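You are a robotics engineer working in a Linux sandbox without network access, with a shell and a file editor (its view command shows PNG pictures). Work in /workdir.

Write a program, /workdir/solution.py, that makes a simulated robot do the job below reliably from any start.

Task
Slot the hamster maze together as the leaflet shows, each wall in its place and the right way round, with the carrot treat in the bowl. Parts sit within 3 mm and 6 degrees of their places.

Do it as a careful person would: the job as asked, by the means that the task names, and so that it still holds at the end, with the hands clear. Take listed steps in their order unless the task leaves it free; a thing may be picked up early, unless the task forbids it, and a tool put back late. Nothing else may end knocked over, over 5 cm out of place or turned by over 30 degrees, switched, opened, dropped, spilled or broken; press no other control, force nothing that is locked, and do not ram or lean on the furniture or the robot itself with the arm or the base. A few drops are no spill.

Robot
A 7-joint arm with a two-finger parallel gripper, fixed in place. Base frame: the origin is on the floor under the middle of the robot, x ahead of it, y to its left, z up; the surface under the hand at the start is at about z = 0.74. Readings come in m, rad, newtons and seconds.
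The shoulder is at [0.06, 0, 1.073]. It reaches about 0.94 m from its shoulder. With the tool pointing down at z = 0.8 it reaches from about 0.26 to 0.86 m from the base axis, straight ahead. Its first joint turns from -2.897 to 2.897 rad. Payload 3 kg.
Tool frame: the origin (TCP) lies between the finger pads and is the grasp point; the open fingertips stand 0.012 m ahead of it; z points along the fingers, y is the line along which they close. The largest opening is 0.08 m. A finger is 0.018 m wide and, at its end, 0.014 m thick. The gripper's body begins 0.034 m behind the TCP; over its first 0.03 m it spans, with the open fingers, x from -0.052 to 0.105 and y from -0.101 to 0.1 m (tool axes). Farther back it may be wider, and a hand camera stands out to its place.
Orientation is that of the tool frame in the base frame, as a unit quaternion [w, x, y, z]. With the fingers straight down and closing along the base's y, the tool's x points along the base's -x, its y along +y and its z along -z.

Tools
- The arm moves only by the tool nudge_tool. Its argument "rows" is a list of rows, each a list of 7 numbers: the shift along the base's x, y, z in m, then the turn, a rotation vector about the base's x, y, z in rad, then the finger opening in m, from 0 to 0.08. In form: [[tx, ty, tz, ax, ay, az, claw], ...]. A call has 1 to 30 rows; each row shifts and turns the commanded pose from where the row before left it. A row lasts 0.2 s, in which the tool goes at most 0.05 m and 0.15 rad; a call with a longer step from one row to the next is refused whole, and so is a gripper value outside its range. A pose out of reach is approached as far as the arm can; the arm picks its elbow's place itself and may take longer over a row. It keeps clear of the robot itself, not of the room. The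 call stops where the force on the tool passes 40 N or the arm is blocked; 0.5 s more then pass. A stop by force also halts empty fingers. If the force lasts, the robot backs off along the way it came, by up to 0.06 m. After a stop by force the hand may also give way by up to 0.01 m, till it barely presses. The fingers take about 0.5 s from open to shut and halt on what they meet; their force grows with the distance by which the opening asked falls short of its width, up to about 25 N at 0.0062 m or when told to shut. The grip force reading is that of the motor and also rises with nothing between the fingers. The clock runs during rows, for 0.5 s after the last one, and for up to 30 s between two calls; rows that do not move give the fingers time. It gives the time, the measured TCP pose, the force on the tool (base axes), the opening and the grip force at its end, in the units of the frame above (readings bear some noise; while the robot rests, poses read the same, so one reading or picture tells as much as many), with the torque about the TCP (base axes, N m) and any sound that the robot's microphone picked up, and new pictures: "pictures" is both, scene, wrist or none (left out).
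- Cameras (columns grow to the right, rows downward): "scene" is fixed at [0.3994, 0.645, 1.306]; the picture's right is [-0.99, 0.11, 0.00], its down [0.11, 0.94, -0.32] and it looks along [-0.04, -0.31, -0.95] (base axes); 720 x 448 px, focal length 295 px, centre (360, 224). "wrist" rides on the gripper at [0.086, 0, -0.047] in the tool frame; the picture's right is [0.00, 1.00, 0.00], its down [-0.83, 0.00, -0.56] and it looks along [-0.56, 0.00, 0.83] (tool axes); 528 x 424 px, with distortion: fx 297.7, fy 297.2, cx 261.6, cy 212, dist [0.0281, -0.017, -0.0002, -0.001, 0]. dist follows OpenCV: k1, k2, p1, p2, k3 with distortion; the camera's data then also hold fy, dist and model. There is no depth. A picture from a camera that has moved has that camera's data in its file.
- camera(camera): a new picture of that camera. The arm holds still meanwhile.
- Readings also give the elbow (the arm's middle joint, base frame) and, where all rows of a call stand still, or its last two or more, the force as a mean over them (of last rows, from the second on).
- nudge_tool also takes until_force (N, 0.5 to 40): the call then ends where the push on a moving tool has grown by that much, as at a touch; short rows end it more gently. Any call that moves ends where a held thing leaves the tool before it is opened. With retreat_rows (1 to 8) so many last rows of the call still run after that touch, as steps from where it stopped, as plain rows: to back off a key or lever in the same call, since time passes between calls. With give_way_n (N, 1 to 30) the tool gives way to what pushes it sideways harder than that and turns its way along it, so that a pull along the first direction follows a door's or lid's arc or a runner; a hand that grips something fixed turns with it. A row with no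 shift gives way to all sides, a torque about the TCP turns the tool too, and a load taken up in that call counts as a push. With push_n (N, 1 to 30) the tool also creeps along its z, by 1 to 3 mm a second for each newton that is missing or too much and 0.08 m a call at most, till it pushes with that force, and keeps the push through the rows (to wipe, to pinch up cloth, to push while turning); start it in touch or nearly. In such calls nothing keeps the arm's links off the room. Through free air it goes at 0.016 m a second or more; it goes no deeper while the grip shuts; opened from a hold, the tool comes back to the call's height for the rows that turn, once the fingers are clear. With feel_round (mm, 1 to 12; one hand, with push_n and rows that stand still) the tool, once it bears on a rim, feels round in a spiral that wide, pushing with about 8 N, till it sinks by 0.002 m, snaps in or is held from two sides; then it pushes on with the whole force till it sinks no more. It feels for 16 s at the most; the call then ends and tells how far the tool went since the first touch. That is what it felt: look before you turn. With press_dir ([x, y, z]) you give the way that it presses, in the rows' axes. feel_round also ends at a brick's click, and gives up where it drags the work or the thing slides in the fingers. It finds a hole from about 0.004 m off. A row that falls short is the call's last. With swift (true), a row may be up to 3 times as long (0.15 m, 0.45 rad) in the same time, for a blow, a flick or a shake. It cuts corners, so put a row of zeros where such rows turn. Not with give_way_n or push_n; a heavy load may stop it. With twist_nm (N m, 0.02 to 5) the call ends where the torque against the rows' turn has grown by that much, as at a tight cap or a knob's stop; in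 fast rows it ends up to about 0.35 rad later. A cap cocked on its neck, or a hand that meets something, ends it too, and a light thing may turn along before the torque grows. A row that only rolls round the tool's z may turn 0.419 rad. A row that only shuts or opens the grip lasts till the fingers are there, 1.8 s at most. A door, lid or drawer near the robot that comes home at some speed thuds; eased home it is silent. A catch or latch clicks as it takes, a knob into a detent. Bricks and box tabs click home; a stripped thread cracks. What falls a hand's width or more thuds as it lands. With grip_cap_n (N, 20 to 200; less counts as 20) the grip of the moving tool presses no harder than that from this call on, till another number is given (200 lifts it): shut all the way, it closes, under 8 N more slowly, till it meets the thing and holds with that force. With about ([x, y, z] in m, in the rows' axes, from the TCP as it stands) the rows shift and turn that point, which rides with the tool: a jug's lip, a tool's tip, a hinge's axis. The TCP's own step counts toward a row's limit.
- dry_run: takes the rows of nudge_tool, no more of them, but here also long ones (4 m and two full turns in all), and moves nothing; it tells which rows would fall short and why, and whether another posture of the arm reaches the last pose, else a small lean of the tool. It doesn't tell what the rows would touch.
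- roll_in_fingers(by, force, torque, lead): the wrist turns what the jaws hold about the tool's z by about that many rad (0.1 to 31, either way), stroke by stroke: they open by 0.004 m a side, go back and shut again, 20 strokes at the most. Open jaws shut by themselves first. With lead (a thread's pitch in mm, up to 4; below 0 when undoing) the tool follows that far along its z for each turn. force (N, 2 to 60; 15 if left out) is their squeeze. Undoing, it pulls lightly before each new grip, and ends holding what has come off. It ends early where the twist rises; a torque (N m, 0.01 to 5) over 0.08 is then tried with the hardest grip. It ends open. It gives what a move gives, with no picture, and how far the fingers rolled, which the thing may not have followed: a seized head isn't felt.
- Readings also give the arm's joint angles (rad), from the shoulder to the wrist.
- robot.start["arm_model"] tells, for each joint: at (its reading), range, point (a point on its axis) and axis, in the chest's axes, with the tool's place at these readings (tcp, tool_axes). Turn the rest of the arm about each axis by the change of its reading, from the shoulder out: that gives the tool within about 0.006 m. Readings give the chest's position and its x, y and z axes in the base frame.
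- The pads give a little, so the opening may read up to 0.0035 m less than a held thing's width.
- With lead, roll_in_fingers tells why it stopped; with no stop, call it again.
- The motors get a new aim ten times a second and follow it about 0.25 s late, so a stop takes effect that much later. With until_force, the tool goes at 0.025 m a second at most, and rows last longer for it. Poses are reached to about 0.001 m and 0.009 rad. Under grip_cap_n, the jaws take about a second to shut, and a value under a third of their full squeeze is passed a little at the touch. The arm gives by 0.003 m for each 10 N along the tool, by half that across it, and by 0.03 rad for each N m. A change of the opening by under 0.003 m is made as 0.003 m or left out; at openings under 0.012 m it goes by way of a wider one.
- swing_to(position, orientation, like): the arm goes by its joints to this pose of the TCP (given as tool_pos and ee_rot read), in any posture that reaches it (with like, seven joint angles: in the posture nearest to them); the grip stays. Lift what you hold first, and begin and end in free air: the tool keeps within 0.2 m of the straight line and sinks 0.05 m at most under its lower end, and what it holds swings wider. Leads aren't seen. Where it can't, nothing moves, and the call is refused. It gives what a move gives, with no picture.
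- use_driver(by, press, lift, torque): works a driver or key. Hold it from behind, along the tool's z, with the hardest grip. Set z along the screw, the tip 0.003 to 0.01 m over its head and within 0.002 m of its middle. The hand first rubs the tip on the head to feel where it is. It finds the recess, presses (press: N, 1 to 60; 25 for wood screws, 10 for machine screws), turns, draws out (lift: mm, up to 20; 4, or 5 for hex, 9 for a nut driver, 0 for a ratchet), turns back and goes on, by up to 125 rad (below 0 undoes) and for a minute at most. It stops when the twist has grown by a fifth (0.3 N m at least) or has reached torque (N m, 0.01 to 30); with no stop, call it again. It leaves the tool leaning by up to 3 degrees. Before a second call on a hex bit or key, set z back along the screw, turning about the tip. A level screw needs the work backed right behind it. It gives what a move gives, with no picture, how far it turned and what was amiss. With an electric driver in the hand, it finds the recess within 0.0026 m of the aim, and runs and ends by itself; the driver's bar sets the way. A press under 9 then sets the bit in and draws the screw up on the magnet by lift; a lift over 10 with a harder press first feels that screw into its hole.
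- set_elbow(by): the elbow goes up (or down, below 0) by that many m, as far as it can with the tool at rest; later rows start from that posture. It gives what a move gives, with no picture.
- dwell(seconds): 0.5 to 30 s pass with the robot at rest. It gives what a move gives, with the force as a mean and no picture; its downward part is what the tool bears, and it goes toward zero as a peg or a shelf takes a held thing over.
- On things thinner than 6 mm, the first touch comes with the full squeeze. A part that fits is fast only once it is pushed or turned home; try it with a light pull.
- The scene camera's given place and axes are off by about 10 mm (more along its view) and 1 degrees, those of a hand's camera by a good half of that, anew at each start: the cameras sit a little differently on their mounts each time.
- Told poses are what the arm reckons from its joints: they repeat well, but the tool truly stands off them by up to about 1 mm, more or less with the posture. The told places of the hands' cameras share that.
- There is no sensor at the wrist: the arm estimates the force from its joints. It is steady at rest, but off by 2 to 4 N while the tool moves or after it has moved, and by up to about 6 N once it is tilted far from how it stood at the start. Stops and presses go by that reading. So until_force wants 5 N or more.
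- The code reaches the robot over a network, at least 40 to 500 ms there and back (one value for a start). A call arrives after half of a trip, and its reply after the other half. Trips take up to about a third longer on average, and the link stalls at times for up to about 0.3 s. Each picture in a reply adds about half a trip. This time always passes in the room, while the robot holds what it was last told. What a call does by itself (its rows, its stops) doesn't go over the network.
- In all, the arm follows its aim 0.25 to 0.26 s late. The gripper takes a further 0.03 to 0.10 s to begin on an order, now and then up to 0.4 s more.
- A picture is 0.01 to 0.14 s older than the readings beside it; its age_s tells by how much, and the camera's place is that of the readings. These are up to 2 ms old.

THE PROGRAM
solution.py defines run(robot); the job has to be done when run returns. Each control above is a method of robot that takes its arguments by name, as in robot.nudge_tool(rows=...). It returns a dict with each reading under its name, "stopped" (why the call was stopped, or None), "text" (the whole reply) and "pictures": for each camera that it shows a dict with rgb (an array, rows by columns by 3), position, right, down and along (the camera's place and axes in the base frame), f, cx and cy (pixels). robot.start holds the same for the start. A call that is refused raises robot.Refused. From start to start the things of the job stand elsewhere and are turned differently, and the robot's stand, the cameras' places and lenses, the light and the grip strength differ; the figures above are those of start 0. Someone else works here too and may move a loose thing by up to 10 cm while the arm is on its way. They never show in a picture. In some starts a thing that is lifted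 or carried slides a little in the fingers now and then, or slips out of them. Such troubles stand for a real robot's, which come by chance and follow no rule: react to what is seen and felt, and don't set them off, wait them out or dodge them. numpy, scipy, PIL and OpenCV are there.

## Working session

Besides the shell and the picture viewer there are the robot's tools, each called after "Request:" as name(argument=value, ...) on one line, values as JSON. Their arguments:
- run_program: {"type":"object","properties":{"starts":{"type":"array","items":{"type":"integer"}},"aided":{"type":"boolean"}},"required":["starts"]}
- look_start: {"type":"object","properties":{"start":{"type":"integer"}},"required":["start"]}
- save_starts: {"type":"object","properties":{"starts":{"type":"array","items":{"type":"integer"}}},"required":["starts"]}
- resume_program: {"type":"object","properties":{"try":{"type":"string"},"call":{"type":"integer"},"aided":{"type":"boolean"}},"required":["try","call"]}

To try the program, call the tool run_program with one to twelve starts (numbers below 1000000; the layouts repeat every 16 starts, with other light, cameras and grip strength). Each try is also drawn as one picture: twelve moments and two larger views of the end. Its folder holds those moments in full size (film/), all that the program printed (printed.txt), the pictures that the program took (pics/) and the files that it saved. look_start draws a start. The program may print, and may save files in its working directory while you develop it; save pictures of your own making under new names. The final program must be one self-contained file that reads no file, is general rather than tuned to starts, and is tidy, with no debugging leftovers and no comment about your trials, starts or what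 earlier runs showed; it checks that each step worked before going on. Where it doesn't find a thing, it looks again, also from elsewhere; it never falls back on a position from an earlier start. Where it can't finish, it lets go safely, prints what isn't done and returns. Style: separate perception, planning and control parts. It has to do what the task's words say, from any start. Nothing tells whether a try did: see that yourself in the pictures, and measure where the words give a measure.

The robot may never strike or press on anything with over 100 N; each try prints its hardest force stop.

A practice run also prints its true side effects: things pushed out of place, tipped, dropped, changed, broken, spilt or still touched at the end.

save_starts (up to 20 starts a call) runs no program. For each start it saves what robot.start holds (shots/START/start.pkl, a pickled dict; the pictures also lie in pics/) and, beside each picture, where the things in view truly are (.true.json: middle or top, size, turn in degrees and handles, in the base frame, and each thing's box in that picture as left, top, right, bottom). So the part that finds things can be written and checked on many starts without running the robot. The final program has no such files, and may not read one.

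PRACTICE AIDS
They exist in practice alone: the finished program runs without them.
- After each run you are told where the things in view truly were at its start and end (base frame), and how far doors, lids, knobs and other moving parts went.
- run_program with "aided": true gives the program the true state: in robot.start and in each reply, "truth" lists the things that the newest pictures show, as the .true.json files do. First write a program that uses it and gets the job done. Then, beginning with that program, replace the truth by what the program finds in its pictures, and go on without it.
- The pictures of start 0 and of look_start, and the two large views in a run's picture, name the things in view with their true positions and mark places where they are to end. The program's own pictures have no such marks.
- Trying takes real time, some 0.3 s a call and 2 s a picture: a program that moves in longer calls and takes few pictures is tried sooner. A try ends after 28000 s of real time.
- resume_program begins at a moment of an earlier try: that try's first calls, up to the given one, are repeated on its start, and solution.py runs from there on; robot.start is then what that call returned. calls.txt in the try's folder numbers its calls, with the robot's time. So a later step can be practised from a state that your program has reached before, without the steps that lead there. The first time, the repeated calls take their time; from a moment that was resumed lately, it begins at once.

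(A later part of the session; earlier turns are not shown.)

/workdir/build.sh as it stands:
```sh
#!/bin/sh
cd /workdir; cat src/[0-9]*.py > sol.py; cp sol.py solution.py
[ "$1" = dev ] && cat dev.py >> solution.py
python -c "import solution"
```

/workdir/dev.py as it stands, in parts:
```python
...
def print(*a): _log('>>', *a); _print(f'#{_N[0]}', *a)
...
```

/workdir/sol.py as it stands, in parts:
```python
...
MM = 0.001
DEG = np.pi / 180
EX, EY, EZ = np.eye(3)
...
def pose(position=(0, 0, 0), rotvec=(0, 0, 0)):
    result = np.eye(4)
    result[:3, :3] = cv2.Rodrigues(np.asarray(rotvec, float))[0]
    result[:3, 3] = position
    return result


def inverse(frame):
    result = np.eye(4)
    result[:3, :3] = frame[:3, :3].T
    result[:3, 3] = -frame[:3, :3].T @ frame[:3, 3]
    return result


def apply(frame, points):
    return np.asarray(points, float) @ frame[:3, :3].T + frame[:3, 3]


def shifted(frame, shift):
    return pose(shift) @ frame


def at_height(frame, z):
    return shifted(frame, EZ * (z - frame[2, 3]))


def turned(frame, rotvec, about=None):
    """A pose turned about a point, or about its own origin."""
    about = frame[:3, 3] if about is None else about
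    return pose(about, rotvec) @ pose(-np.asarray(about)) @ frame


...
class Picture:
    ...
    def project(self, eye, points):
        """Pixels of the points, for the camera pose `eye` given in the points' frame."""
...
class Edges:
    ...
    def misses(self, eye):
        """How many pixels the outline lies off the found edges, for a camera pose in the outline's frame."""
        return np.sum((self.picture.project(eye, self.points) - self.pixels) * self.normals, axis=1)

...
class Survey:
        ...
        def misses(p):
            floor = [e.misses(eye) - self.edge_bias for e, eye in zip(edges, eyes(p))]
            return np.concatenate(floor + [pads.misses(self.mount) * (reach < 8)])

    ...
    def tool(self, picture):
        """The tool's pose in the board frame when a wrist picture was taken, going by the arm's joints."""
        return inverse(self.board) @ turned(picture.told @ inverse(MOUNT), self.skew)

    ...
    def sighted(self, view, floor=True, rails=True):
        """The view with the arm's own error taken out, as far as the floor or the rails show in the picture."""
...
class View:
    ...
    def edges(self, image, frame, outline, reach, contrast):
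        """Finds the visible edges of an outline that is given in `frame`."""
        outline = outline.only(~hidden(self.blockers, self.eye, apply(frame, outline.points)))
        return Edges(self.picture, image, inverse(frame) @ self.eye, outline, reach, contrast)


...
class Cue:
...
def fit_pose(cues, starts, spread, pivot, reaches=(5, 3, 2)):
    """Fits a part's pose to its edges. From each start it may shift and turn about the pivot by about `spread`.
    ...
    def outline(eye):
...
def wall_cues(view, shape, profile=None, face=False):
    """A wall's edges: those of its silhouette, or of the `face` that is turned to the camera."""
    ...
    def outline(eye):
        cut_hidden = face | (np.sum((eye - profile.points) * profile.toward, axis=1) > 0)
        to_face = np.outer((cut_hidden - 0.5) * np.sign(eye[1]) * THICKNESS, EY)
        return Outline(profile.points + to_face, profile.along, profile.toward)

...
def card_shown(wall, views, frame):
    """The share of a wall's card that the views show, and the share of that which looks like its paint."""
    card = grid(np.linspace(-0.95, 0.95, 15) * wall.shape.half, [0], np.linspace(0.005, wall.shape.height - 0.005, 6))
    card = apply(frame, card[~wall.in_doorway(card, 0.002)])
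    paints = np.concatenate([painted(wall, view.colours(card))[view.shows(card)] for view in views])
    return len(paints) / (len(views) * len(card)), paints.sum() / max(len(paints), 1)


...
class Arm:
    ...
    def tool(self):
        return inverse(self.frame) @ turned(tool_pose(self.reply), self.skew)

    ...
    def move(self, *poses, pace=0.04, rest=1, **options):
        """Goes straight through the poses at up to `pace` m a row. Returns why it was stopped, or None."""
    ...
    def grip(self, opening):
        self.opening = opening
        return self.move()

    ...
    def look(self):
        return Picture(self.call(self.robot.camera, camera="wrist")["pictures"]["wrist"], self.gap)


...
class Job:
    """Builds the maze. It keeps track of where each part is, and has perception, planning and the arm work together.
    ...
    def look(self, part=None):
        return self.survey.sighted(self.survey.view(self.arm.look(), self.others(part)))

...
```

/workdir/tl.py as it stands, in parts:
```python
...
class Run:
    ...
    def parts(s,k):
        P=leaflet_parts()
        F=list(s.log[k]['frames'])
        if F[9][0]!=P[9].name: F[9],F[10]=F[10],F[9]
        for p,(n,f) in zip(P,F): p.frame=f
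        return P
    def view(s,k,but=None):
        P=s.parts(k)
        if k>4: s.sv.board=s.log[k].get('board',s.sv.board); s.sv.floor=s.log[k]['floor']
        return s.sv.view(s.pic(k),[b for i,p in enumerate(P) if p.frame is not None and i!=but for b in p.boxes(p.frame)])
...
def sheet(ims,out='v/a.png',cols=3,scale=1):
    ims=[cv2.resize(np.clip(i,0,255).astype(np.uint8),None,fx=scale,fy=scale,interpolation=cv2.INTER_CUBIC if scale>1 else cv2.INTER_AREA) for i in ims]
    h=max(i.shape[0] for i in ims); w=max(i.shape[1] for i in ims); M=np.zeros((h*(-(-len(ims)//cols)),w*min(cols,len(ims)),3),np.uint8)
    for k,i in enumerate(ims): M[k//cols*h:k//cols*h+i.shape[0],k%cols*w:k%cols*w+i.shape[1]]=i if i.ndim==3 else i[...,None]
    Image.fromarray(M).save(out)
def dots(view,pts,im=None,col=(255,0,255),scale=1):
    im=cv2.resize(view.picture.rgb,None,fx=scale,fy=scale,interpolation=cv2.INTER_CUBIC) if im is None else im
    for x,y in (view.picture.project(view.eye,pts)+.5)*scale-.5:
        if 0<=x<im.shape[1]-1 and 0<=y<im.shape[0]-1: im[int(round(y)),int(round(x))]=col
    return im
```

```bash
cd /workdir && cat > d_neck4.py <<'E'

def _neck(self):
    arm = self.arm; arm.opening = 0.0; base = arm.aim; f0 = arm.force; ax = base[:3, :3].T
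    def locked(what):
        arm.move(base, pace=0.003, rest=2); g = arm.gap
        p0, f1 = arm.tool[:3, 3], arm.force
        arm.grip(0.018)
        d, f = (arm.tool[:3, 3] - p0) * 1000, arm.force - f1
        print(f"{what}: gap {g*1000:.1f}; opened: moved {d} F {f}")
        if np.linalg.norm(d) < 0.8: arm.look(); arm.move(shifted(base, 0.03 * EZ), pace=0.01); arm.look(); return False
        return True
    def wiggle(axis, mm):
        for s in (1, -1):
            arm.move(shifted(base, s * mm * MM * axis), pace=0.002, rest=2); print('   ', (arm.tool[:3, 3] - base[:3, 3]) * 1000, arm.force - f0)
    if not locked('start'): return
    for test in TESTS:
        if test == 'reshut': arm.grip(0.0)
        if test[0] == 'x': arm.grip(0.013); wiggle(ax[0], test[1])
        if test[0] == 'sx': arm.grip(0.0); wiggle(ax[0], test[1])
        if test[0] == 'tw':
            arm.grip(0.013)
            for s in (1, -1): arm.move(turned(base, s * test[1] * DEG * EZ), rest=2)
        if test[0] == 'stw':
            arm.grip(0.0)
            for s in (1, -1): arm.move(turned(base, s * test[1] * DEG * EZ), rest=2)
        if not locked(test): return
Job.build = _neck
TESTS = ['reshut', 'reshut', ('tw', 20), ('stw', 20), ('x', 3), ('x', 6), ('sx', 4), ('x', 9), ('sx', 8)]
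E
python mkres.py 063_start206 295 d_neck4.py
```

```text
063_start206 [1, 1, 1, 1, 1, 1, 1, 1, 1, 1, 1, 1, 0]
```

Request:
resume_program(try="063_start206", call=295)

```text
start 206: the program ran to its end; ended at 540 s after 41 calls; force stops 1, the hardest at 40 N; side effects: maze marker0 is still touched; picture: runs/067_start206/film.png
truly, at the start (base frame, m): green long wall middle [0.388, 0.496, 0.79], turned -45.0 degrees; yellow long wall middle [0.459, 0.566, 0.79], turned -45.0 degrees; blue long wall middle [0.353, 0.46, 0.79], turned -45.0 degrees; brown long wall middle [0.424, 0.531, 0.79], turned -45.0 degrees; brown cross wall middle [0.769, 0.122, 0.784], turned -45.0 degrees; red cross wall middle [0.832, 0.059, 0.784], turned -45.0 degrees; white cross wall middle [0.737, 0.154, 0.784], turned -45.0 degrees; pink cross wall middle [0.8, 0.091, 0.784], turned -45.0 degrees; brown cross wall middle [0.864, 0.027, 0.784], turned -45.0 degrees; green marker post middle [0.263, 0.451, 0.809], turned -45.0 degrees; red marker post middle [0.305, 0.409, 0.809], turned -45.0 degrees; treat bowl middle [0.321, 0.338, 0.762], turned -21.0 degrees; carrot treat middle [0.518, 0.069, 0.747], turned 143.0 degrees; hamster maze work board middle [0.571, 0.278, 0.752], turned -45.0 degrees; maze floor middle [0.595, 0.274, 0.757], turned -45.0 degrees
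truly, at the end (base frame, m): green long wall middle [0.54, 0.219, 0.794], turned -45.0 degrees; yellow long wall middle [0.582, 0.261, 0.794], turned -45.0 degrees; blue long wall middle [0.625, 0.304, 0.794], turned -45.0 degrees; brown long wall middle [0.667, 0.346, 0.794], turned -45.0 degrees; brown cross wall middle [0.519, 0.368, 0.8], turned -45.0 degrees; red cross wall middle [0.561, 0.325, 0.8], turned -45.0 degrees; white cross wall middle [0.604, 0.283, 0.8], turned -45.0 degrees; pink cross wall middle [0.646, 0.24, 0.8], turned -45.0 degrees; brown cross wall middle [0.688, 0.198, 0.8], turned -45.0 degrees; green marker post middle [0.269, 0.453, 0.84], turned -45.0 degrees; red marker post middle [0.582, 0.134, 0.813], turned -98.0 degrees; hamster maze work board middle [0.572, 0.279, 0.752], turned -45.0 degrees; maze floor middle [0.596, 0.274, 0.757], turned -45.0 degrees
#297 start: gap 7.3; opened: moved [-1.4 -2.3  0. ] F [-2.1 -5.   3.6]
#300 reshut: gap 7.3; opened: moved [-2.1 -2.8  0.1] F [-0.3 -4.7  0.5]
#303 reshut: gap 7.3; opened: moved [-1.5 -1.9  0.4] F [-2.7 -5.6 -0.2]
#308 ('tw', 20): gap 12.2; opened: moved [-0.6 -2.1  0.1] F [-2.7 -2.7  1.2]
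#313 ('stw', 20): gap 7.3; opened: moved [-1.6 -2.2  0.5] F [-1.9 -5.7  3.1]
#315     [ 0.3 -1.6  0.4] [-4.4 -1.  -1.5]
#316     [-1.3  0.   0.3] [ 2.3 -6.3  0.4]
#318 ('x', 3): gap 12.6; opened: moved [-0.7 -1.4  0. ] F [-0.3 -3.2  0.3]
#320     [ 1.4 -2.3  0.2] [-9.8 -1.4 -2.5]
#321     [-2.3  0.1 -0.1] [  7.5 -10.6   2.3]
#323 ('x', 6): gap 12.6; opened: moved [-0.5 -0.9  0.2] F [-1.3 -3.2  0.8]
#325     [ 1.4 -1.   0.3] [-5.3  4.1 -1.5]
#326     [-1.2  1.5 -0.1] [ 4.5 -3.4  2.4]
#328 ('sx', 4): gap 7.6; opened: moved [-1.4 -2.1  0.2] F [-0.9 -4.5  0.6]
#330     [ 2.4 -2.8  0.4] [-10.1   3.8  -4.1]
#331     [-3.   1.3 -0.1] [ 11.2 -10.4   1.9]
#333 ('x', 9): gap 12.8; opened: moved [-0.4 -0.5  0. ] F [-1.4 -0.7  1.7]
#336 Not in place: green post.
calls [] pics 2 real 132
```

```bash
cd /workdir && cat > d_neck5.py <<'E'

def _neck(self):
    arm = self.arm; base = arm.aim; arm.opening = 0.032
    rng = np.random.default_rng(SEED); out = []
    for lo, hi, n in BANDS:
        rows = []
        for k in range(n):
            arm.opening = 0.032
            arm.move(at_height(shifted(base, rng.uniform(-1, 1, 3) * 0.0006), rng.uniform(lo, hi) * MM), pace=0.01, rest=1)
            p0 = arm.tool[:3, 3]
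            arm.grip(0.0); rows.append((p0[2] * 1000, (arm.tool[2, 3] - p0[2]) * 1000, arm.gap * 1000))
            if arm.gap < 0.00765:
                f = arm.force; p1 = arm.tool[:3, 3]; arm.grip(0.018); d = np.linalg.norm(arm.tool[:3, 3] - p1) * 1000
                print(f'  low gap at trial {k}', np.round(rows[-1], 2), 'opened moved', round(d, 1))
                if d > 1: print('LOCK', np.histogram([r[0] for r in rows], np.arange(69, 78.1, 0.5))[0]); return
            arm.grip(0.032)
        rows = np.array(rows); print((lo, hi), 'n', n, 'z', np.percentile(rows[:, 0], [0, 50, 100]), 'dz', np.percentile(rows[:, 1], [0, 50, 100]), 'gap', np.percentile(rows[:, 2], [0, 50, 100]))
Job.build = _neck
SEED = 1
BANDS = [(70.5, 72.5, 120), (72.5, 73.5, 60), (75.3, 76.5, 60), (73.5, 75.0, 150)]
E
python mkres.py 063_start206 293 d_neck5.py
```

```text
063_start206 [1, 1, 1, 1, 1, 1, 1, 1, 1, 1, 1, 1, 0]
```

Request:
resume_program(try="063_start206", call=293)

```text
start 206: the program ran to its end; ended at 1486 s after 1038 calls; force stops 0; side effects: maze marker0 is still touched; picture: runs/068_start206/film.png
truly, at the start (base frame, m): green long wall middle [0.388, 0.496, 0.79], turned -45.0 degrees; yellow long wall middle [0.459, 0.566, 0.79], turned -45.0 degrees; blue long wall middle [0.353, 0.46, 0.79], turned -45.0 degrees; brown long wall middle [0.424, 0.531, 0.79], turned -45.0 degrees; brown cross wall middle [0.769, 0.122, 0.784], turned -45.0 degrees; red cross wall middle [0.832, 0.059, 0.784], turned -45.0 degrees; white cross wall middle [0.737, 0.154, 0.784], turned -45.0 degrees; pink cross wall middle [0.8, 0.091, 0.784], turned -45.0 degrees; brown cross wall middle [0.864, 0.027, 0.784], turned -45.0 degrees; green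 marker post middle [0.263, 0.451, 0.809], turned -45.0 degrees; red marker post middle [0.305, 0.409, 0.809], turned -45.0 degrees; treat bowl middle [0.321, 0.338, 0.762], turned -21.0 degrees; carrot treat middle [0.518, 0.069, 0.747], turned 143.0 degrees; hamster maze work board middle [0.571, 0.278, 0.752], turned -45.0 degrees; maze floor middle [0.595, 0.274, 0.757], turned -45.0 degrees
truly, at the end (base frame, m): green long wall middle [0.537, 0.217, 0.794], turned -45.0 degrees; yellow long wall middle [0.579, 0.259, 0.794], turned -45.0 degrees; blue long wall middle [0.621, 0.302, 0.794], turned -45.0 degrees; brown long wall middle [0.663, 0.345, 0.794], turned -45.0 degrees; brown cross wall middle [0.515, 0.365, 0.8], turned -45.0 degrees; red cross wall middle [0.557, 0.322, 0.8], turned -45.0 degrees; white cross wall middle [0.6, 0.28, 0.8], turned -45.0 degrees; pink cross wall middle [0.643, 0.238, 0.8], turned -45.0 degrees; brown cross wall middle [0.685, 0.196, 0.8], turned -45.0 degrees; green marker post middle [0.264, 0.452, 0.81], turned 161.0 degrees; red marker post middle [0.58, 0.132, 0.813], turned -98.0 degrees; hamster maze work board middle [0.57, 0.278, 0.752], turned -45.0 degrees; maze floor middle [0.593, 0.273, 0.757], turned -45.0 degrees
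#653 (70.5, 72.5) n 120 z [70.5 71.9 73.1] dz [-0.9  0.   1.3] gap [7.8 7.8 8. ]
#833 (72.5, 73.5) n 60 z [72.7 73.7 74.3] dz [-0.9  0.   1.1] gap [7.8 7.8 8. ]
#1013 (75.3, 76.5) n 60 z [75.  76.  76.9] dz [-0.3  0.   0.8] gap [7.8 7.8 8. ]
#1331   low gap at trial 105 [74.7  0.2  7.1] opened moved 2.6
#1331 LOCK [ 0  0  0  0  0  0  0  0  3 23 30 38 12  0  0  0  0  0]
#1331 Not in place: green post.
calls [] pics 0 real 1605
```

```bash
cd /workdir; python - <<'E'
import re,numpy as np
R=[];prev=None
for l in open('runs/068_start206/log.txt'):
    m=re.match(r'\s+#(\d+) nudge t\d+ at\[(.*?)\] off\[(.*?)\].*?F\[(.*?)\] gap ([\d.]+)',l)
    if m:
        c=(int(m[1]),np.array(m[2].split(),float),np.array(m[3].split(),float),np.array(m[4].split(),float),float(m[5]))
        if prev and c[4]<10: R.append((prev[1][2]-prev[2][2],prev[1][2],prev[2][2],prev[3][2],c[3][2]-prev[3][2]))
        prev=c
R=np.array(R)
for lo in np.arange(70.5,76.5,.5):
    k=(R[:,0]>=lo)&(R[:,0]<lo+.5)
    if k.any(): print(lo,k.sum(),np.round(R[k,1:].mean(0),2),'min z',R[k,1].min())
E
grep -n "POST_NECK_Z" src/*.py; sed -n '/^def box_points/,/^def travel_heights/p;/^def strain/,/^def awkward/p' src/50_plan.py; sed -n '/^def confirm/,/^def /p;/^def locate_wall/,/^def /p;/^def best_wall/,/^def /p' src/40_parts.py; cat tl.py | head -50
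```

```text
70.5 30 [71.06  0.32  0.44  0.16] min z 70.5
71.0 31 [ 7.175e+01  5.100e-01  5.200e-01 -6.000e-02] min z 70.9
71.5 28 [72.01  0.34  0.35  0.29] min z 71.2
72.0 26 [7.249e+01 2.600e-01 6.000e-02 4.000e-02] min z 71.6
72.5 24 [7.323e+01 5.100e-01 7.600e-01 2.000e-02] min z 72.4
73.0 36 [73.69  0.46  0.89  0.1 ] min z 73.3
73.5 32 [73.94  0.28  1.28  0.08] min z 73.4
74.0 39 [74.43  0.22  0.91  0.16] min z 73.8
74.5 34 [74.83  0.11  1.33 -0.1 ] min z 74.3
75.0 10 [ 7.512e+01 -4.000e-02  1.300e+00  1.100e-01] min z 74.6
75.5 21 [7.572e+01 6.000e-02 9.600e-01 4.000e-02] min z 75.0
76.0 29 [ 7.624e+01 -0.000e+00  6.900e-01 -7.000e-02] min z 75.5
src/20_kit.py:38:POST_HEAD_Z, POST_NECK_Z = np.mean(POST_HEAD_SPAN), 0.0897
src/50_plan.py:180:        found += [(0, tool_down(POST_NECK_Z * EZ, yaw * DEG)) for yaw in range(0, 360, 15)]
def box_points(box, spacing):
    axes = [np.linspace(-half, half, max(int(np.ceil(2 * half / spacing)), 1) + 1) for half in box.half]
    points = np.stack(np.meshgrid(*axes), axis=-1).reshape(-1, 3)
    return apply(box.frame, points[np.any(np.abs(points) > box.half - 1e-9, axis=1)])


HAND_POINTS = np.vstack([box_points(Box.between(low, high), 0.008) for low, high in (
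    ((-0.020, -0.101, -0.110), (0.020, 0.101, -0.034)),
    ((-0.052, -0.030, -0.110), (0.035, 0.030, -0.044)),
    ((0.065, -0.022, -0.110), (0.125, 0.022, -0.058)),
    ((0.082, -0.008, -0.058), (0.090, 0.008, -0.046)),
    ((-0.050, -0.050, -0.200), (0.050, 0.050, -0.110)))])
LEAFLET_ROOM = Box.between((-0.25, 0.225, -0.1), (0.35, 0.5, 0.26))
STEEPEST_LEAN = 68 * DEG
APPROACH, RUN_UP, SHOVE_STEP, SKIM = 0.038, 0.006, 0.004, 0.0016


@cache
def finger_points(opening):
    return np.vstack([box_points(box, 0.004) for box in finger_boxes(np.eye(4), opening)])


def room_for_hand(tool, openings, obstacles, margin):
    """The least gap between the hand and the obstacles as it comes straight down to a pose; below 0 if too tight."""
    fingers = np.vstack([finger_points(opening) for opening in openings])
    points = apply(tool, np.vstack([HAND_POINTS, fingers]))
    margins = np.repeat([margin, 0.0015], [len(HAND_POINTS), len(fingers)])
    near, room = [box for box in obstacles + [LEAFLET_ROOM] if box.distance(tool[:3, 3]) < 0.25], np.inf
    for (rise, step), box in product(((0.0, 17), (0.0, 1), (0.02, 1), (0.04, 1), (0.07, 1)), near):
        room = min(room, np.min(box.distance(points[::step] + rise * EZ) - margins[::step]))
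        if room < 0:
            break
    return room


def travel_heights(way, opening, load, obstacles):
def strain(tool, openings, obstacles, reach, margin=0.006):
    """What it costs to be tight for room, at arm's length, or with the wrist so straight that it may flip over.

    It is infinite where the hand can't get to.
    """
    room = room_for_hand(tool, openings, obstacles, margin) if -tool[2, 2] > np.cos(STEEPEST_LEAN) else -1
    postures = [reach.joints(shifted(tool, rise * EZ)) for rise in (0, 0.13)] if room >= 0 else [None]
    if any(joints is None for joints in postures):
        return np.inf
    elbow, twist, wrist = postures[0][3:6]
    return 0.5 * max(0.0, 1 - room / 0.005) + 10 * max(0.0, 0.95 - elbow) + 3 * max(0.0, 0.25 - wrist * np.cos(twist))


def feasible(tool, openings, obstacles, reach, margin=0.006):
    return strain(tool, openings, obstacles, reach, margin) < np.inf


def awkward(tool, reach):
def confirm(part, views, frame):
    """A part at a pose where it was left. A post may also lean, and a bowl may have stuck a little above it."""
    cues = cues_of(part, views)
    if isinstance(part, Wall):
        return fit_pose(cues, [frame], (0.001, 0.0005, 0.0003, 0.02, 0.002, 0.002), np.zeros(3), (2, 2))
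    step, rises, play = (0.5, [0], 0.0005) if isinstance(part, Post) else (1, range(0, 14, 2), 0.003)
    leaning = [frame @ pose(rotvec=lean * step * DEG) for lean in grid(*[np.arange(-4 / step, 4.1 / step)] * 2, [0])]
    starts = [frame] + likeliest(cues, leaning, np.outer(rises, MM * EZ), 4)
    return fit_pose(cues, starts, (play, play, play, 0.03, 0.03, 0), np.zeros(3))


def carrot_in_bowl(carrot, view, bowl):
def best_wall(wall, views, cues, starts):
    """A wall's best fit from these starts, and its share of edges, which counts less if little of its paint shows."""
    def fit(start):
        frame, share = fit_pose(cues, [start], WALL_PLAY, wall.middle)
        return frame, share * np.minimum(np.divide(card_shown(wall, views, frame), (0.25, 0.75)), 1).prod()

    return max(map(fit, starts), key=lambda result: result[1])


def sweep_wall(wall, views, rough, like):
def locate_wall(wall, views, rough):
    """A wall near a rough pose. If it doesn't fit well there, it is sought more widely by its edges alone."""
    best = fit_wall(wall, views, rough)
    for like in (wall.rest, rough):
        if best[1] < 0.7:
            best = max(best, fit_wall(wall, views, sweep_wall(wall, views, rough, like)), key=lambda result: result[1])
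    return best


def clamped(part, frame):
import pickle,json,glob,time,sys,numpy as np
from sol import *
from PIL import Image
np.set_printoptions(precision=2,suppress=True,linewidth=170)
LAY={0:(-127,-614,-45),1:(-127,-714,-45),2:(-127,-564,-90),3:(-177,-664,-45),4:(-277,-664,-45),5:(-227,-664,-45),6:(-227,-664,-45),7:(-177,-664,-45),8:(-227,-664,-45),9:(-127,-614,-45),10:(-177,-614,-45),11:(-127,-614,-45),12:(-127,-664,-45),13:(-77,-614,-90),14:(-227,-614,-45),15:(-127,-614,-45)}
def trueboard(i):
    x,y,a=LAY[i%16]; return pose((0,0,.765),a*DEG*EZ)@pose((-x*MM,-y*MM,0))
def err(T,ref=np.eye(4)):
    d,r=difference(inverse(ref)@T,np.eye(4)); return np.r_[d*1000,r/DEG]
class Run:
    def __init__(s,name):
        s.dir=glob.glob(f'/workdir/runs/{name}*')[0]; d=pickle.load(open(s.dir+'/log.pkl','rb')); s.log=d['log']
        s.sv=Survey.__new__(Survey); s.sv.floor=np.eye(4); s.sv.skew=np.zeros(3); s.sv.__dict__.update(d['survey']); s.start=int(s.dir.split('start')[-1].split('_')[0])
    def pic(s,k):
        e=s.log[k]; p=dict(list(e['pictures'].values())[0]); p['rgb']=cv2.imdecode(p['rgb'],1); return Picture(p,e['gap'])
    def parts(s,k):
        P=leaflet_parts()
        F=list(s.log[k]['frames'])
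        if F[9][0]!=P[9].name: F[9],F[10]=F[10],F[9]
        for p,(n,f) in zip(P,F): p.frame=f
        return P
    def view(s,k,but=None):
        P=s.parts(k)
        if k>4: s.sv.board=s.log[k].get('board',s.sv.board); s.sv.floor=s.log[k]['floor']
        return s.sv.view(s.pic(k),[b for i,p in enumerate(P) if p.frame is not None and i!=but for b in p.boxes(p.frame)])
    def truth(s,k,name):
        return [dict(t,c=apply(inverse(s.sv.board),t['centre'])*1000) for t in s.log[k]['truth'] or [] if name in t['name']]
def sheet(ims,out='v/a.png',cols=3,scale=1):
    ims=[cv2.resize(np.clip(i,0,255).astype(np.uint8),None,fx=scale,fy=scale,interpolation=cv2.INTER_CUBIC if scale>1 else cv2.INTER_AREA) for i in ims]
    h=max(i.shape[0] for i in ims); w=max(i.shape[1] for i in ims); M=np.zeros((h*(-(-len(ims)//cols)),w*min(cols,len(ims)),3),np.uint8)
    for k,i in enumerate(ims): M[k//cols*h:k//cols*h+i.shape[0],k%cols*w:k%cols*w+i.shape[1]]=i if i.ndim==3 else i[...,None]
    Image.fromarray(M).save(out)
def dots(view,pts,im=None,col=(255,0,255),scale=1):
    im=cv2.resize(view.picture.rgb,None,fx=scale,fy=scale,interpolation=cv2.INTER_CUBIC) if im is None else im
    for x,y in (view.picture.project(view.eye,pts)+.5)*scale-.5:
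        if 0<=x<im.shape[1]-1 and 0<=y<im.shape[0]-1: im[int(round(y)),int(round(x))]=col
    return im
```

```bash
cd /workdir && sed -i 's/np.mean(POST_HEAD_SPAN), 0.0897/np.mean(POST_HEAD_SPAN), 0.0878/' src/20_kit.py && ./build.sh && grep "confirm\|^board" runs/063_start217/log.txt | cut -c1-170; grep -h "confirm.*long wall" runs/0[4-6]*_start*/log.txt | grep -v TRUE | awk '{print $3, $6}' | sort | awk '{a[$1]=a[$1]" "$2} END{for(k in a){n=split(a[k],b," "); print k, n, b[1],b[2],b[3],b[4],b[5],b[6],"med",b[int(n/2)]}}'; cat > t_217.py <<'E'
from tl import *
R=Run('063_start217'); ims=[]
P=R.parts(62); w=[p for p in P if p.name=='green long wall'][0]; i=P.index(w)
fr=w.frame
for k in (61,62,65):
    v=R.sv.sighted(R.view(k,i))
    cue=wall_cues(v,w.shape)[0]
    for f,col in ((fr,(255,0,255)),):
        o=cue.outline(apply(inverse(f),v.eye[:3,3])); e=v.edges(cue.image,f,o,4,cue.contrast)
        im=dots(v,apply(f,o.points),scale=4,col=col)
        for x,y in (e.pixels+.5)*4-.5: im[int(y)-1:int(y)+1,int(x)-1:int(x)+1]=(255,255,0)
        px=v.picture.project(v.eye,apply(f,o.points))*4; lo=np.maximum(px.min(0)-20,0).astype(int); hi=(px.max(0)+20).astype(int)
        ims.append(im[lo[1]:hi[1],lo[0]:hi[0]]); print(k,e.sought,len(e.points),np.round(e.misses(inverse(f)@v.eye),1))
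sheet(ims[:2],'v/a.png',1,1.3)
E
python t_217.py
```

```text
board [523.3 344.3 765.3] [  0.   0. -45.] quality 0.75 mount [ 5.4  0.6 -0.6] [ 0.1 -0.  -0.3] skew [0.0, 0.01, 0.01]
 confirm pic21 bowl 0.64 c[ 89.9 -49.3   1.6] yaw 135.0 roll -0.7 pitch -0.1 
 confirm pic38 blue long wall 0.61 c[ 0.5 40.9 29. ] yaw 0.1 roll 0.3 pitch 0.0 
 confirm pic55 brown long wall 0.63 c[  0.1 101.2  29. ] yaw -0.1 roll -0.1 pitch 0.0 
 confirm pic62 green long wall 0.30 c[ -0.3 -80.   29. ] yaw -0.1 roll 1.6 pitch -0.0 
brown 81 0.58 0.58 0.59 0.59 0.60 0.60 med 0.69
yellow 80 0.42 0.42 0.45 0.48 0.48 0.52 med 0.63
green 81 0.30 0.33 0.37 0.37 0.38 0.43 med 0.58
blue 81 0.40 0.47 0.53 0.56 0.57 0.59 med 0.69
61 60 45 [-0.9  0.1  0.2  0.4  0.4  0.3 -2.5 -2.6 -2.9 -3.2  2.6  3.1 -1.4 -1.7 -2.   0.6  0.5  0.5  0.2  0.9  2.6  3.4 -1.5 -2.1  1.5  2.1  2.4 -3.   2.1 -2.6  1.  -3.2 -3.6
 -3.5 -3.5 -3.5 -3.6 -3.6 -4.5 -3.5 -3.7 -3.9 -4.2 -3.7 -4.1]
62 82 51 [-0.2  0.   0.1  0.4  0.9  1.   1.3  1.7  2.  -0.3 -0.5 -0.5 -0.9 -1.4 -2.2 -2.2 -2.5  1.7  1.7  2.1 -4.2  1.9 -2.5 -0.8  0.5  1.9  3.1  4.6 -0.2 -0.5 -0.7 -2.1 -1.9
 -1.9 -1.7  2.6  2.5  2.1  2.5  2.5  2.   2.6  1.9  2.5  1.9  2.1  2.   2.1  2.1  1.6 -3. ]
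65 82 67 [ 0.2  0.9  1.1  1.2  1.7  2.1  2.6 -0.6 -0.6  0.3  0.6  0.7  1.6  1.7  2.4 -2.4 -2.5 -2.9 -3.1  4.   4.5 -1.5 -1.6 -1.9 -2.4  0.7  0.9  0.9 -0.9 -0.9 -0.8 -0.1 -0.2
 -0.3 -0.6  3.4  3.5  3.7  2.4 -0.5 -0.6  0.7 -0.   2.   2.2 -0.7 -1.7 -1.1 -3.2 -0.6 -0.3 -0.4 -0.4 -0.4 -0.2 -0.5 -0.4 -0.3 -0.4 -0.5 -0.3 -0.5 -0.3 -0.3 -0.3 -4.2
 -3.2]
```

View /workdir/v/a.png

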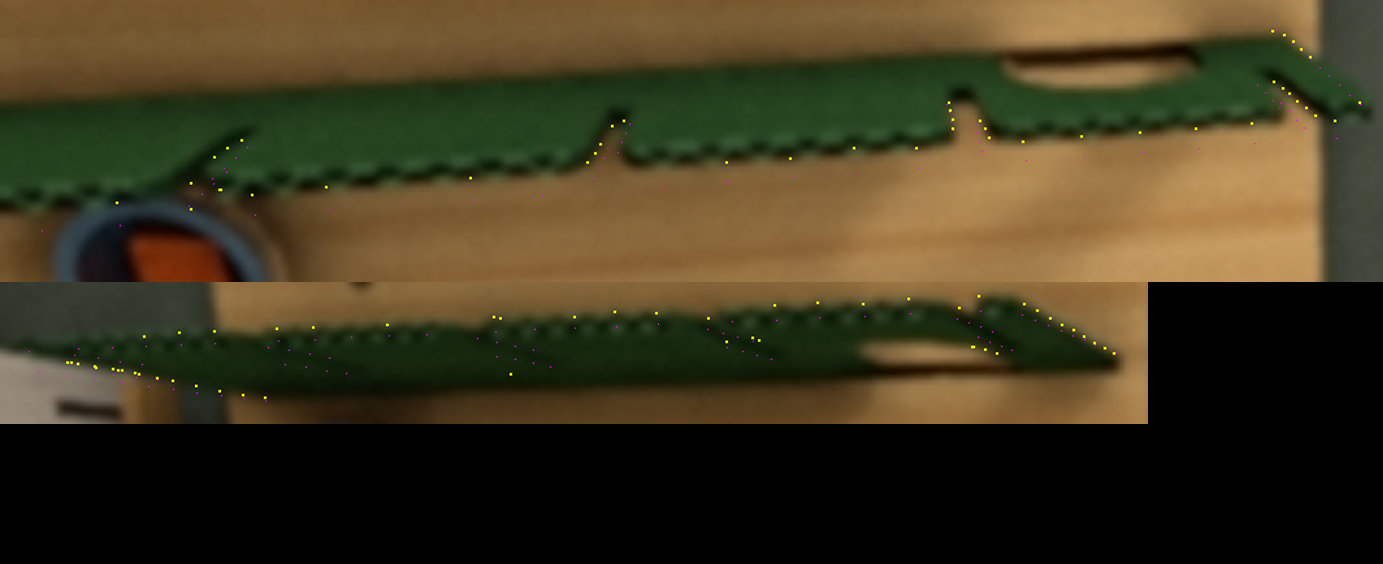

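```bash
cd /workdir && sed -n '/^def wall_colour/,/^def clamped/p' src/40_parts.py | sed -n '1,400p' | awk '/^def confirm/{skip=1} /^def still_there|^def changes|^def painted/{skip=0} !skip' | head -215; sed -n '/^def at_home/,/^def free_slots/p' src/50_plan.py
```

```text
def wall_colour(view, shape, frame):
    xs = np.add.outer(shape.bays, (-0.015, -0.005, 0.005, 0.015)).ravel()
    points = face_points(frame, view.eye, xs, shape.height - np.array([0.008, 0.013]))
    return hues(np.median(view.colours(points), axis=0))


def right_way_round(wall, view, frame):
    """The wall's pose, or that pose turned end for end, whichever puts its doorways where they show."""
    shape, marks = wall.shape, []
    for bay in shape.bays:
        z = shape.door_height - np.array([0.005, 0.008, 0.011])
        door, card = (np.log(np.maximum(view.colours(face_points(frame, view.eye, bay + np.array(xs), z)), 0) + 4)
                      for xs in ((-0.006, 0.0, 0.006), (-0.024, 0.024)))
        change = np.median(door, axis=0) - np.median(card, axis=0)
        marks.append(np.linalg.norm(change - 0.7 * change.mean()))
    turned_round = np.dot(marks, wall.doors[::-1]) > np.dot(marks, wall.doors) + 0.15
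    return frame @ pose(rotvec=np.pi * EZ) if turned_round else frame


def place_in_slot(views, shape, slot):
    """Finds how far along its slot a racked wall stands, by its ends and slits. Also gives their share found."""
    profile = wall_profile(shape)
    profile = profile.only((profile.along[:, 2] > 0.5) & (profile.points[:, 2] > RAIL_Z - BOARD_Z))
    starts = [slot @ pose(shift * MM * EX) for shift in range(-36, 37, 6)]
    found, share = fit_pose([cue for view in views for cue in wall_cues(view, shape, profile)], starts,
                            (0.005, 0.0003, 0, 0.01, 0, 0), np.zeros(3), (4, 2))
    return slot @ pose((inverse(slot) @ found)[0, 3] * EX), share


def still_there(wall, views, before):
    """Whether a wall stands in the slot it came from: its edges and its upper band show there as they did before."""
    shape, changes = wall.shape, []
    for view, then in zip(views, before):
        points = face_points(wall.rest, view.eye, np.add.outer(shape.bays, np.arange(-0.024, 0.025, 0.004)).ravel(),
                             np.linspace(shape.door_height + 0.004, shape.height - 0.004, 6))
        now, earlier = (np.log(np.maximum(each.colours(points), 0) + 10) - np.log(np.median(each.picture.rgb) + 10)
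                        for each in (view, then))
        changes += list(np.abs(now - earlier).max(axis=1)[view.shows(points) & then.shows(points)])
    share, earlier_share = (place_in_slot(each, shape, slot_at(wall.rest))[1] for each in (views, before))
    return np.sum(np.array(changes) < 0.2) > 0.3 * len(changes) and share > 0.65 * earlier_share


def painted(wall, rgb):
    """How much colours look like a wall's paint (0 to 1)."""
    paint = np.array(PAINTS[wall.colour])
    misfit = np.min([np.linalg.norm(hues(rgb) - gloss * paint, axis=-1) for gloss in (0.55, 0.8, 1.1)], axis=0)
    return np.exp(-(misfit / (0.2 + 0.15 * np.linalg.norm(paint))) ** 4)


def new_paint(wall, view, before):
    """For each pixel, how much it looks like a wall's paint and unlike the same place in an earlier view (0 to 1).

    Where a brown or white wall stood then, a change tells little, as wood and paper look much the same.
    """
    now, then = (cv2.GaussianBlur(each.picture.rgb, (0, 0), 1.2) for each in (view, before))
    ground = view.picture.on_level(view.eye, view.picture.pixels, 0.0).reshape(now.shape)
    change = np.log(now + 10) - np.log(np.maximum(sample(then, before.picture.project(before.eye, ground)), 0) + 10)
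    change -= np.median(change, axis=(0, 1))
    change = np.tanh((np.linalg.norm(change - 0.7 * change.mean(axis=2, keepdims=True), axis=2) / 0.08) ** 2)
    if wall.colour in ("brown", "white"):
        change[hidden([wall_box(wall.shape, wall.rest, 0.004)], view.eye, ground)] = 0.35
    return change * painted(wall, now)


def search_wall(wall, views, before):
    """The rough pose of a wall that has come to a new place since two earlier views.

    Poses are drawn at random, and again and again around those whose card covers the new paint best.
    """
    shape, random = wall.shape, np.random.default_rng(0)
    points = grid(np.linspace(-1, 1, 29) * (shape.half + 0.005), [0], np.linspace(-0.005, shape.height + 0.005, 7))
    card = (wall_box(shape, np.eye(4)).distance(points) < 0) & ~wall.in_doorway(points)
    paints, depths = [new_paint(wall, *pair) for pair in zip(views, before)], [view.depths() for view in views]

    def scores(middles, turns):
        places = middles[:, None] + np.einsum("nij,mj->nmi", turns.as_matrix(), points - wall.middle)
        total = -np.sum(card & (places[..., 2] < TABLE_Z), axis=1)
        for view, paint, depth in zip(views, paints, depths):
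            pixels = np.clip(view.picture.project(view.eye, places) + 0.5, 0, view.picture.size - 1)
            column, row = np.moveaxis(np.int32(pixels), -1, 0)
            seen = np.linalg.norm(places - view.eye[:3, 3], axis=2) < depth[row, column] + 0.004
            total = total + np.sum(np.where(card, seen * (paint[row, column] - 0.3), -0.7 * paint[row, column]), axis=1)
        return total

    patches = cv2.GaussianBlur(paints[0], (0, 0), 6).ravel() ** 4
    pixels = views[0].picture.pixels.reshape(-1, 2)[random.choice(len(patches), 12000, p=patches / patches.sum())]
    middles = views[0].picture.on_level(views[0].eye, pixels, random.uniform(TABLE_Z, 0.08, (len(pixels), 1)))
    turns = Rotation.from_euler("xz", random.uniform(-np.pi, np.pi, (len(pixels), 2)))
    for spread in 0.7 ** np.arange(9):
        best = np.argsort(-scores(middles, turns))[:int(20 + 280 * spread)]
        middles, turns = middles[np.resize(best, 4000)], turns[np.resize(best, 4000)]
        noise = spread * random.normal(size=(4000, 6)) * (np.arange(4000) >= len(best))[:, None]
        middles, turns = middles + 0.012 * noise[:, :3], turns * Rotation.from_rotvec(noise[:, 3:] * (0.3, 0.08, 0.08))
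    return pose(middles[0], turns[0].as_rotvec()) @ pose(-wall.middle)


def foot_profile(wall):
    """The edges of a wall's feet and doorways."""
    shape, doors = wall.shape, np.array(wall.shape.bays)[wall.doors]
    feet = np.sort(np.r_[-shape.half, shape.half, np.add.outer(doors, (-DOOR_HALF, DOOR_HALF)).ravel()])
    lines = [Outline.line((left + 0.003, 0, 0), (right - 0.003, 0, 0), EZ, round((right - left) / 0.014))
             for left, right in feet.reshape(-1, 2)]
    lines += [Outline.line((x, 0, 0.003), (x, 0, shape.door_height - 0.02), (-1) ** (k + 1) * EX, 3)
              for k, x in enumerate(feet[1:-1])]
    lines += [Outline.line((x - 0.005, 0, shape.door_height), (x + 0.005, 0, shape.door_height), EZ, 3) for x in doors]
    return Outline.join(lines)


WALL_PLAY = (0.005, 0.005, 0.005, 0.1, 0.03, 0.03)


def whole_wall_cues(wall, views, face=True):
    profile = Outline.join([wall_profile(wall.shape), foot_profile(wall)])
    return [cue for view in views for cue in wall_cues(view, wall.shape, profile, face)]


def resting_poses(wall, heading, obstacles):
    """The poses near a level frame in which a wall along the frame's x can lie, lean, or stand in or astride things."""
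    section = np.moveaxis(np.mgrid[0:1, -130:131, -30:150], 0, -1)[0] * MM
    along = np.outer(np.linspace(-0.8, 0.8, 45), wall.shape.half * EX)
    near = [box for box in obstacles if box.distance(apply(heading, along)).min() < 0.15]
    room = np.min([distance_from(near, apply(heading, section + step)) for step in along], axis=0)
    middles, found = section[42:-42:3, 3:-42:3].reshape(-1, 3), []
    for roll in range(0, 360, 5):
        turn = pose(rotvec=roll * DEG * EX)
        lines = middles[:, None] + np.outer(np.linspace(-1, 1, 29), apply(turn, wall.middle))
        gaps = ndimage.map_coordinates(room, (lines - section[0, 0]).T[1:] / MM, order=0, mode="nearest")
        lower, upper = gaps[:15].min(axis=0), gaps[14 if roll else 16:].min(axis=0)
        rests = (lower < 0.004) & (upper > -0.0005) & (roll == 0 or (upper < 0.004) & (lower > -0.0005))
        found += [heading @ pose(middle) @ turn @ pose(-wall.middle) for middle in middles[rests]]
    return found


def card_shown(wall, views, frame):
    """The share of a wall's card that the views show, and the share of that which looks like its paint."""
    card = grid(np.linspace(-0.95, 0.95, 15) * wall.shape.half, [0], np.linspace(0.005, wall.shape.height - 0.005, 6))
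    card = apply(frame, card[~wall.in_doorway(card, 0.002)])
    paints = np.concatenate([painted(wall, view.colours(card))[view.shows(card)] for view in views])
    return len(paints) / (len(views) * len(card)), paints.sum() / max(len(paints), 1)


def best_wall(wall, views, cues, starts):
    """A wall's best fit from these starts, and its share of edges, which counts less if little of its paint shows."""
    def fit(start):
        frame, share = fit_pose(cues, [start], WALL_PLAY, wall.middle)
        return frame, share * np.minimum(np.divide(card_shown(wall, views, frame), (0.25, 0.75)), 1).prod()

    return max(map(fit, starts), key=lambda result: result[1])


def sweep_wall(wall, views, rough, like):
    """The rough pose of a wall that has come to rest near another rough pose and runs the same way as `like`."""
    heading = pose(apply(rough, wall.middle) * (1, 1, 0), np.arctan2(like[1, 0], like[0, 0]) * EZ)
    frames = resting_poses(wall, heading, views[0].blockers + fixed_boxes()) + [wall.home]
    frames = [frame for frame in frames if card_shown(wall, views, frame)[1] > 0.55] or [rough]
    cues, shifts = whole_wall_cues(wall, views), np.outer(np.arange(-30, 31, 2) * MM, heading[:3, 0])
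    return best_wall(wall, views, cues, likeliest(cues, frames, shifts, 16))[0]


def fit_wall(wall, views, rough):
    """A wall near a rough pose, whichever way up and round it is."""
    turns = [Rotation.from_euler("xz", turn, degrees=True).as_rotvec()
             for turn in product(np.add.outer((0, 180), range(-24, 25, 6)).ravel(), (0, 180))]
    around = grid(*[np.arange(-6, 7, 3)] * 2, np.arange(-9, 10, 3)) * MM
    lengthwise = np.outer(np.arange(-66, 67, 2), rough[:3, 0]) * MM
    frame, share = rough, 0.0
    for shifts, face in ((around, True), (lengthwise, True), (around, True), (around, False)):
        cues = whole_wall_cues(wall, views, face)
        starts = likeliest(cues, [frame @ pose(wall.middle, turn) @ pose(-wall.middle) for turn in turns], shifts, 8)
        frame, share = max((frame, share), best_wall(wall, views, cues, starts), key=lambda result: result[1])
    return frame, share


def locate_wall(wall, views, rough):
    """A wall near a rough pose. If it doesn't fit well there, it is sought more widely by its edges alone."""
    best = fit_wall(wall, views, rough)
    for like in (wall.rest, rough):
        if best[1] < 0.7:
            best = max(best, fit_wall(wall, views, sweep_wall(wall, views, rough, like)), key=lambda result: result[1])
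    return best


def clamped(part, frame):
def at_home(part, floor):
    home = nearest_home(part, floor)
    shift = apply(part.frame, part.middle) - apply(home, part.middle)
    if isinstance(part, Wall):
        return above_home(part, floor) and shift[2] < 0.0022 and abs(part.frame[2, 0]) < DEG
    return np.linalg.norm(shift) < 0.002 and tilt(part.frame) < 5 * DEG


def above_home(part, floor):
    """Whether a wall or a post has entered its place, though it may lean or not be right down."""
    feet = np.outer((-1, 1), part.shape.half * EX) if isinstance(part, Wall) else np.zeros((1, 3))
    offsets = apply(inverse(nearest_home(part, floor)) @ part.frame, feet) - feet
    return (np.abs(offsets[:, :2]).max() < 0.004 and offsets[:, 2].max() < part.entry - 0.001
            and tilt(part.frame) < 10 * DEG)


def slot_at(frame):
    """The place in a rack slot where a wall at about this pose stands, or None."""
    for slot, turn in product(RACKS[LONG] + RACKS[CROSS], (0, np.pi)):
        slot = slot @ pose(rotvec=turn * EZ)
        (along, across, up), (roll, pitch, yaw) = difference(inverse(slot) @ frame, np.eye(4))
        upright = abs(roll) < 8 * DEG and max(abs(pitch), abs(yaw)) < DEG
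        if upright and abs(along) < 0.06 and max(abs(across), abs(up)) < 0.003:
            return slot @ pose(along * EX)
    return None


def free_slots(wall, obstacles):
```

```bash
cd /workdir && cat > t_217.py <<'E'
from tl import *
R=Run('063_start217'); ims=[]
P=R.parts(62); w=[p for p in P if p.name=='green long wall'][0]; i=P.index(w)
fr=w.frame
def p(f): return f"c{apply(f,w.middle)*1000} roll {np.arctan2(f[2,1],f[2,2])/DEG:.1f}"
V={k:R.sv.sighted(R.view(k,i)) for k in (61,62,65,66,67,68)}
for ks in ((61,62),(61,),(62,),(65,),(66,),(67,),(68,),(61,62,65,66),(61,62,65,66,67,68)):
    views=[V[k] for k in ks]
    out=[]
    for face in (False,True):
        cues=[c for v in views for c in wall_cues(v,w.shape,face=face)]
        starts=[fr@pose(rotvec=a*DEG*EX) for a in (-2.5,0,2.5)]
        f,s=fit_pose(cues,starts,(0.001, 0.0005, 0.0003, 0.02, 0.002, 0.002), np.zeros(3), (2, 2))
        out.append(f"{s:.2f} {p(f)}")
    print(ks,*out,np.round(card_shown(w,views,f),2))
E
python t_217.py
```

```text
(61, 62) 0.54 c[ -0.36 -80.3   28.55] roll 2.5 0.33 c[ -0.42 -80.05  29.2 ] roll 1.5 [0.92 0.51]
(61,) 0.66 c[ -0.37 -80.29  28.93] roll 2.8 0.56 c[ -0.7  -78.56  28.95] roll -0.3 [0.85 0.57]
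(62,) 0.51 c[  0.03 -80.23  28.89] roll 1.9 0.35 c[  2.36 -81.79  29.03] roll 4.2 [1.   0.37]
(65,) 0.47 c[ -0.49 -79.84  29.51] roll 0.2 0.56 c[ -0.47 -80.15  29.29] roll 2.0 [1.   0.75]
(66,) 0.46 c[ -0.46 -80.57  29.04] roll 2.5 0.50 c[ -0.28 -78.92  29.27] roll -0.4 [1.   0.62]
(67,) 0.49 c[  0.08 -80.31  28.89] roll 1.9 0.79 c[ -0.   -77.32  28.97] roll -2.8 [1.   0.06]
(68,) 0.68 c[ -0.24 -80.43  28.9 ] roll 2.6 0.48 c[ -0.55 -78.63  28.92] roll -0.4 [1.   0.63]
(61, 62, 65, 66) 0.50 c[ -0.49 -80.23  28.61] roll 2.7 0.44 c[ -0.46 -80.12  29.33] roll 1.8 [0.96 0.64]
(61, 62, 65, 66, 67, 68) 0.54 c[ -0.41 -80.23  28.47] roll 2.6 0.42 c[ -0.36 -80.3   29.71] roll 2.0 [0.97 0.62]
```

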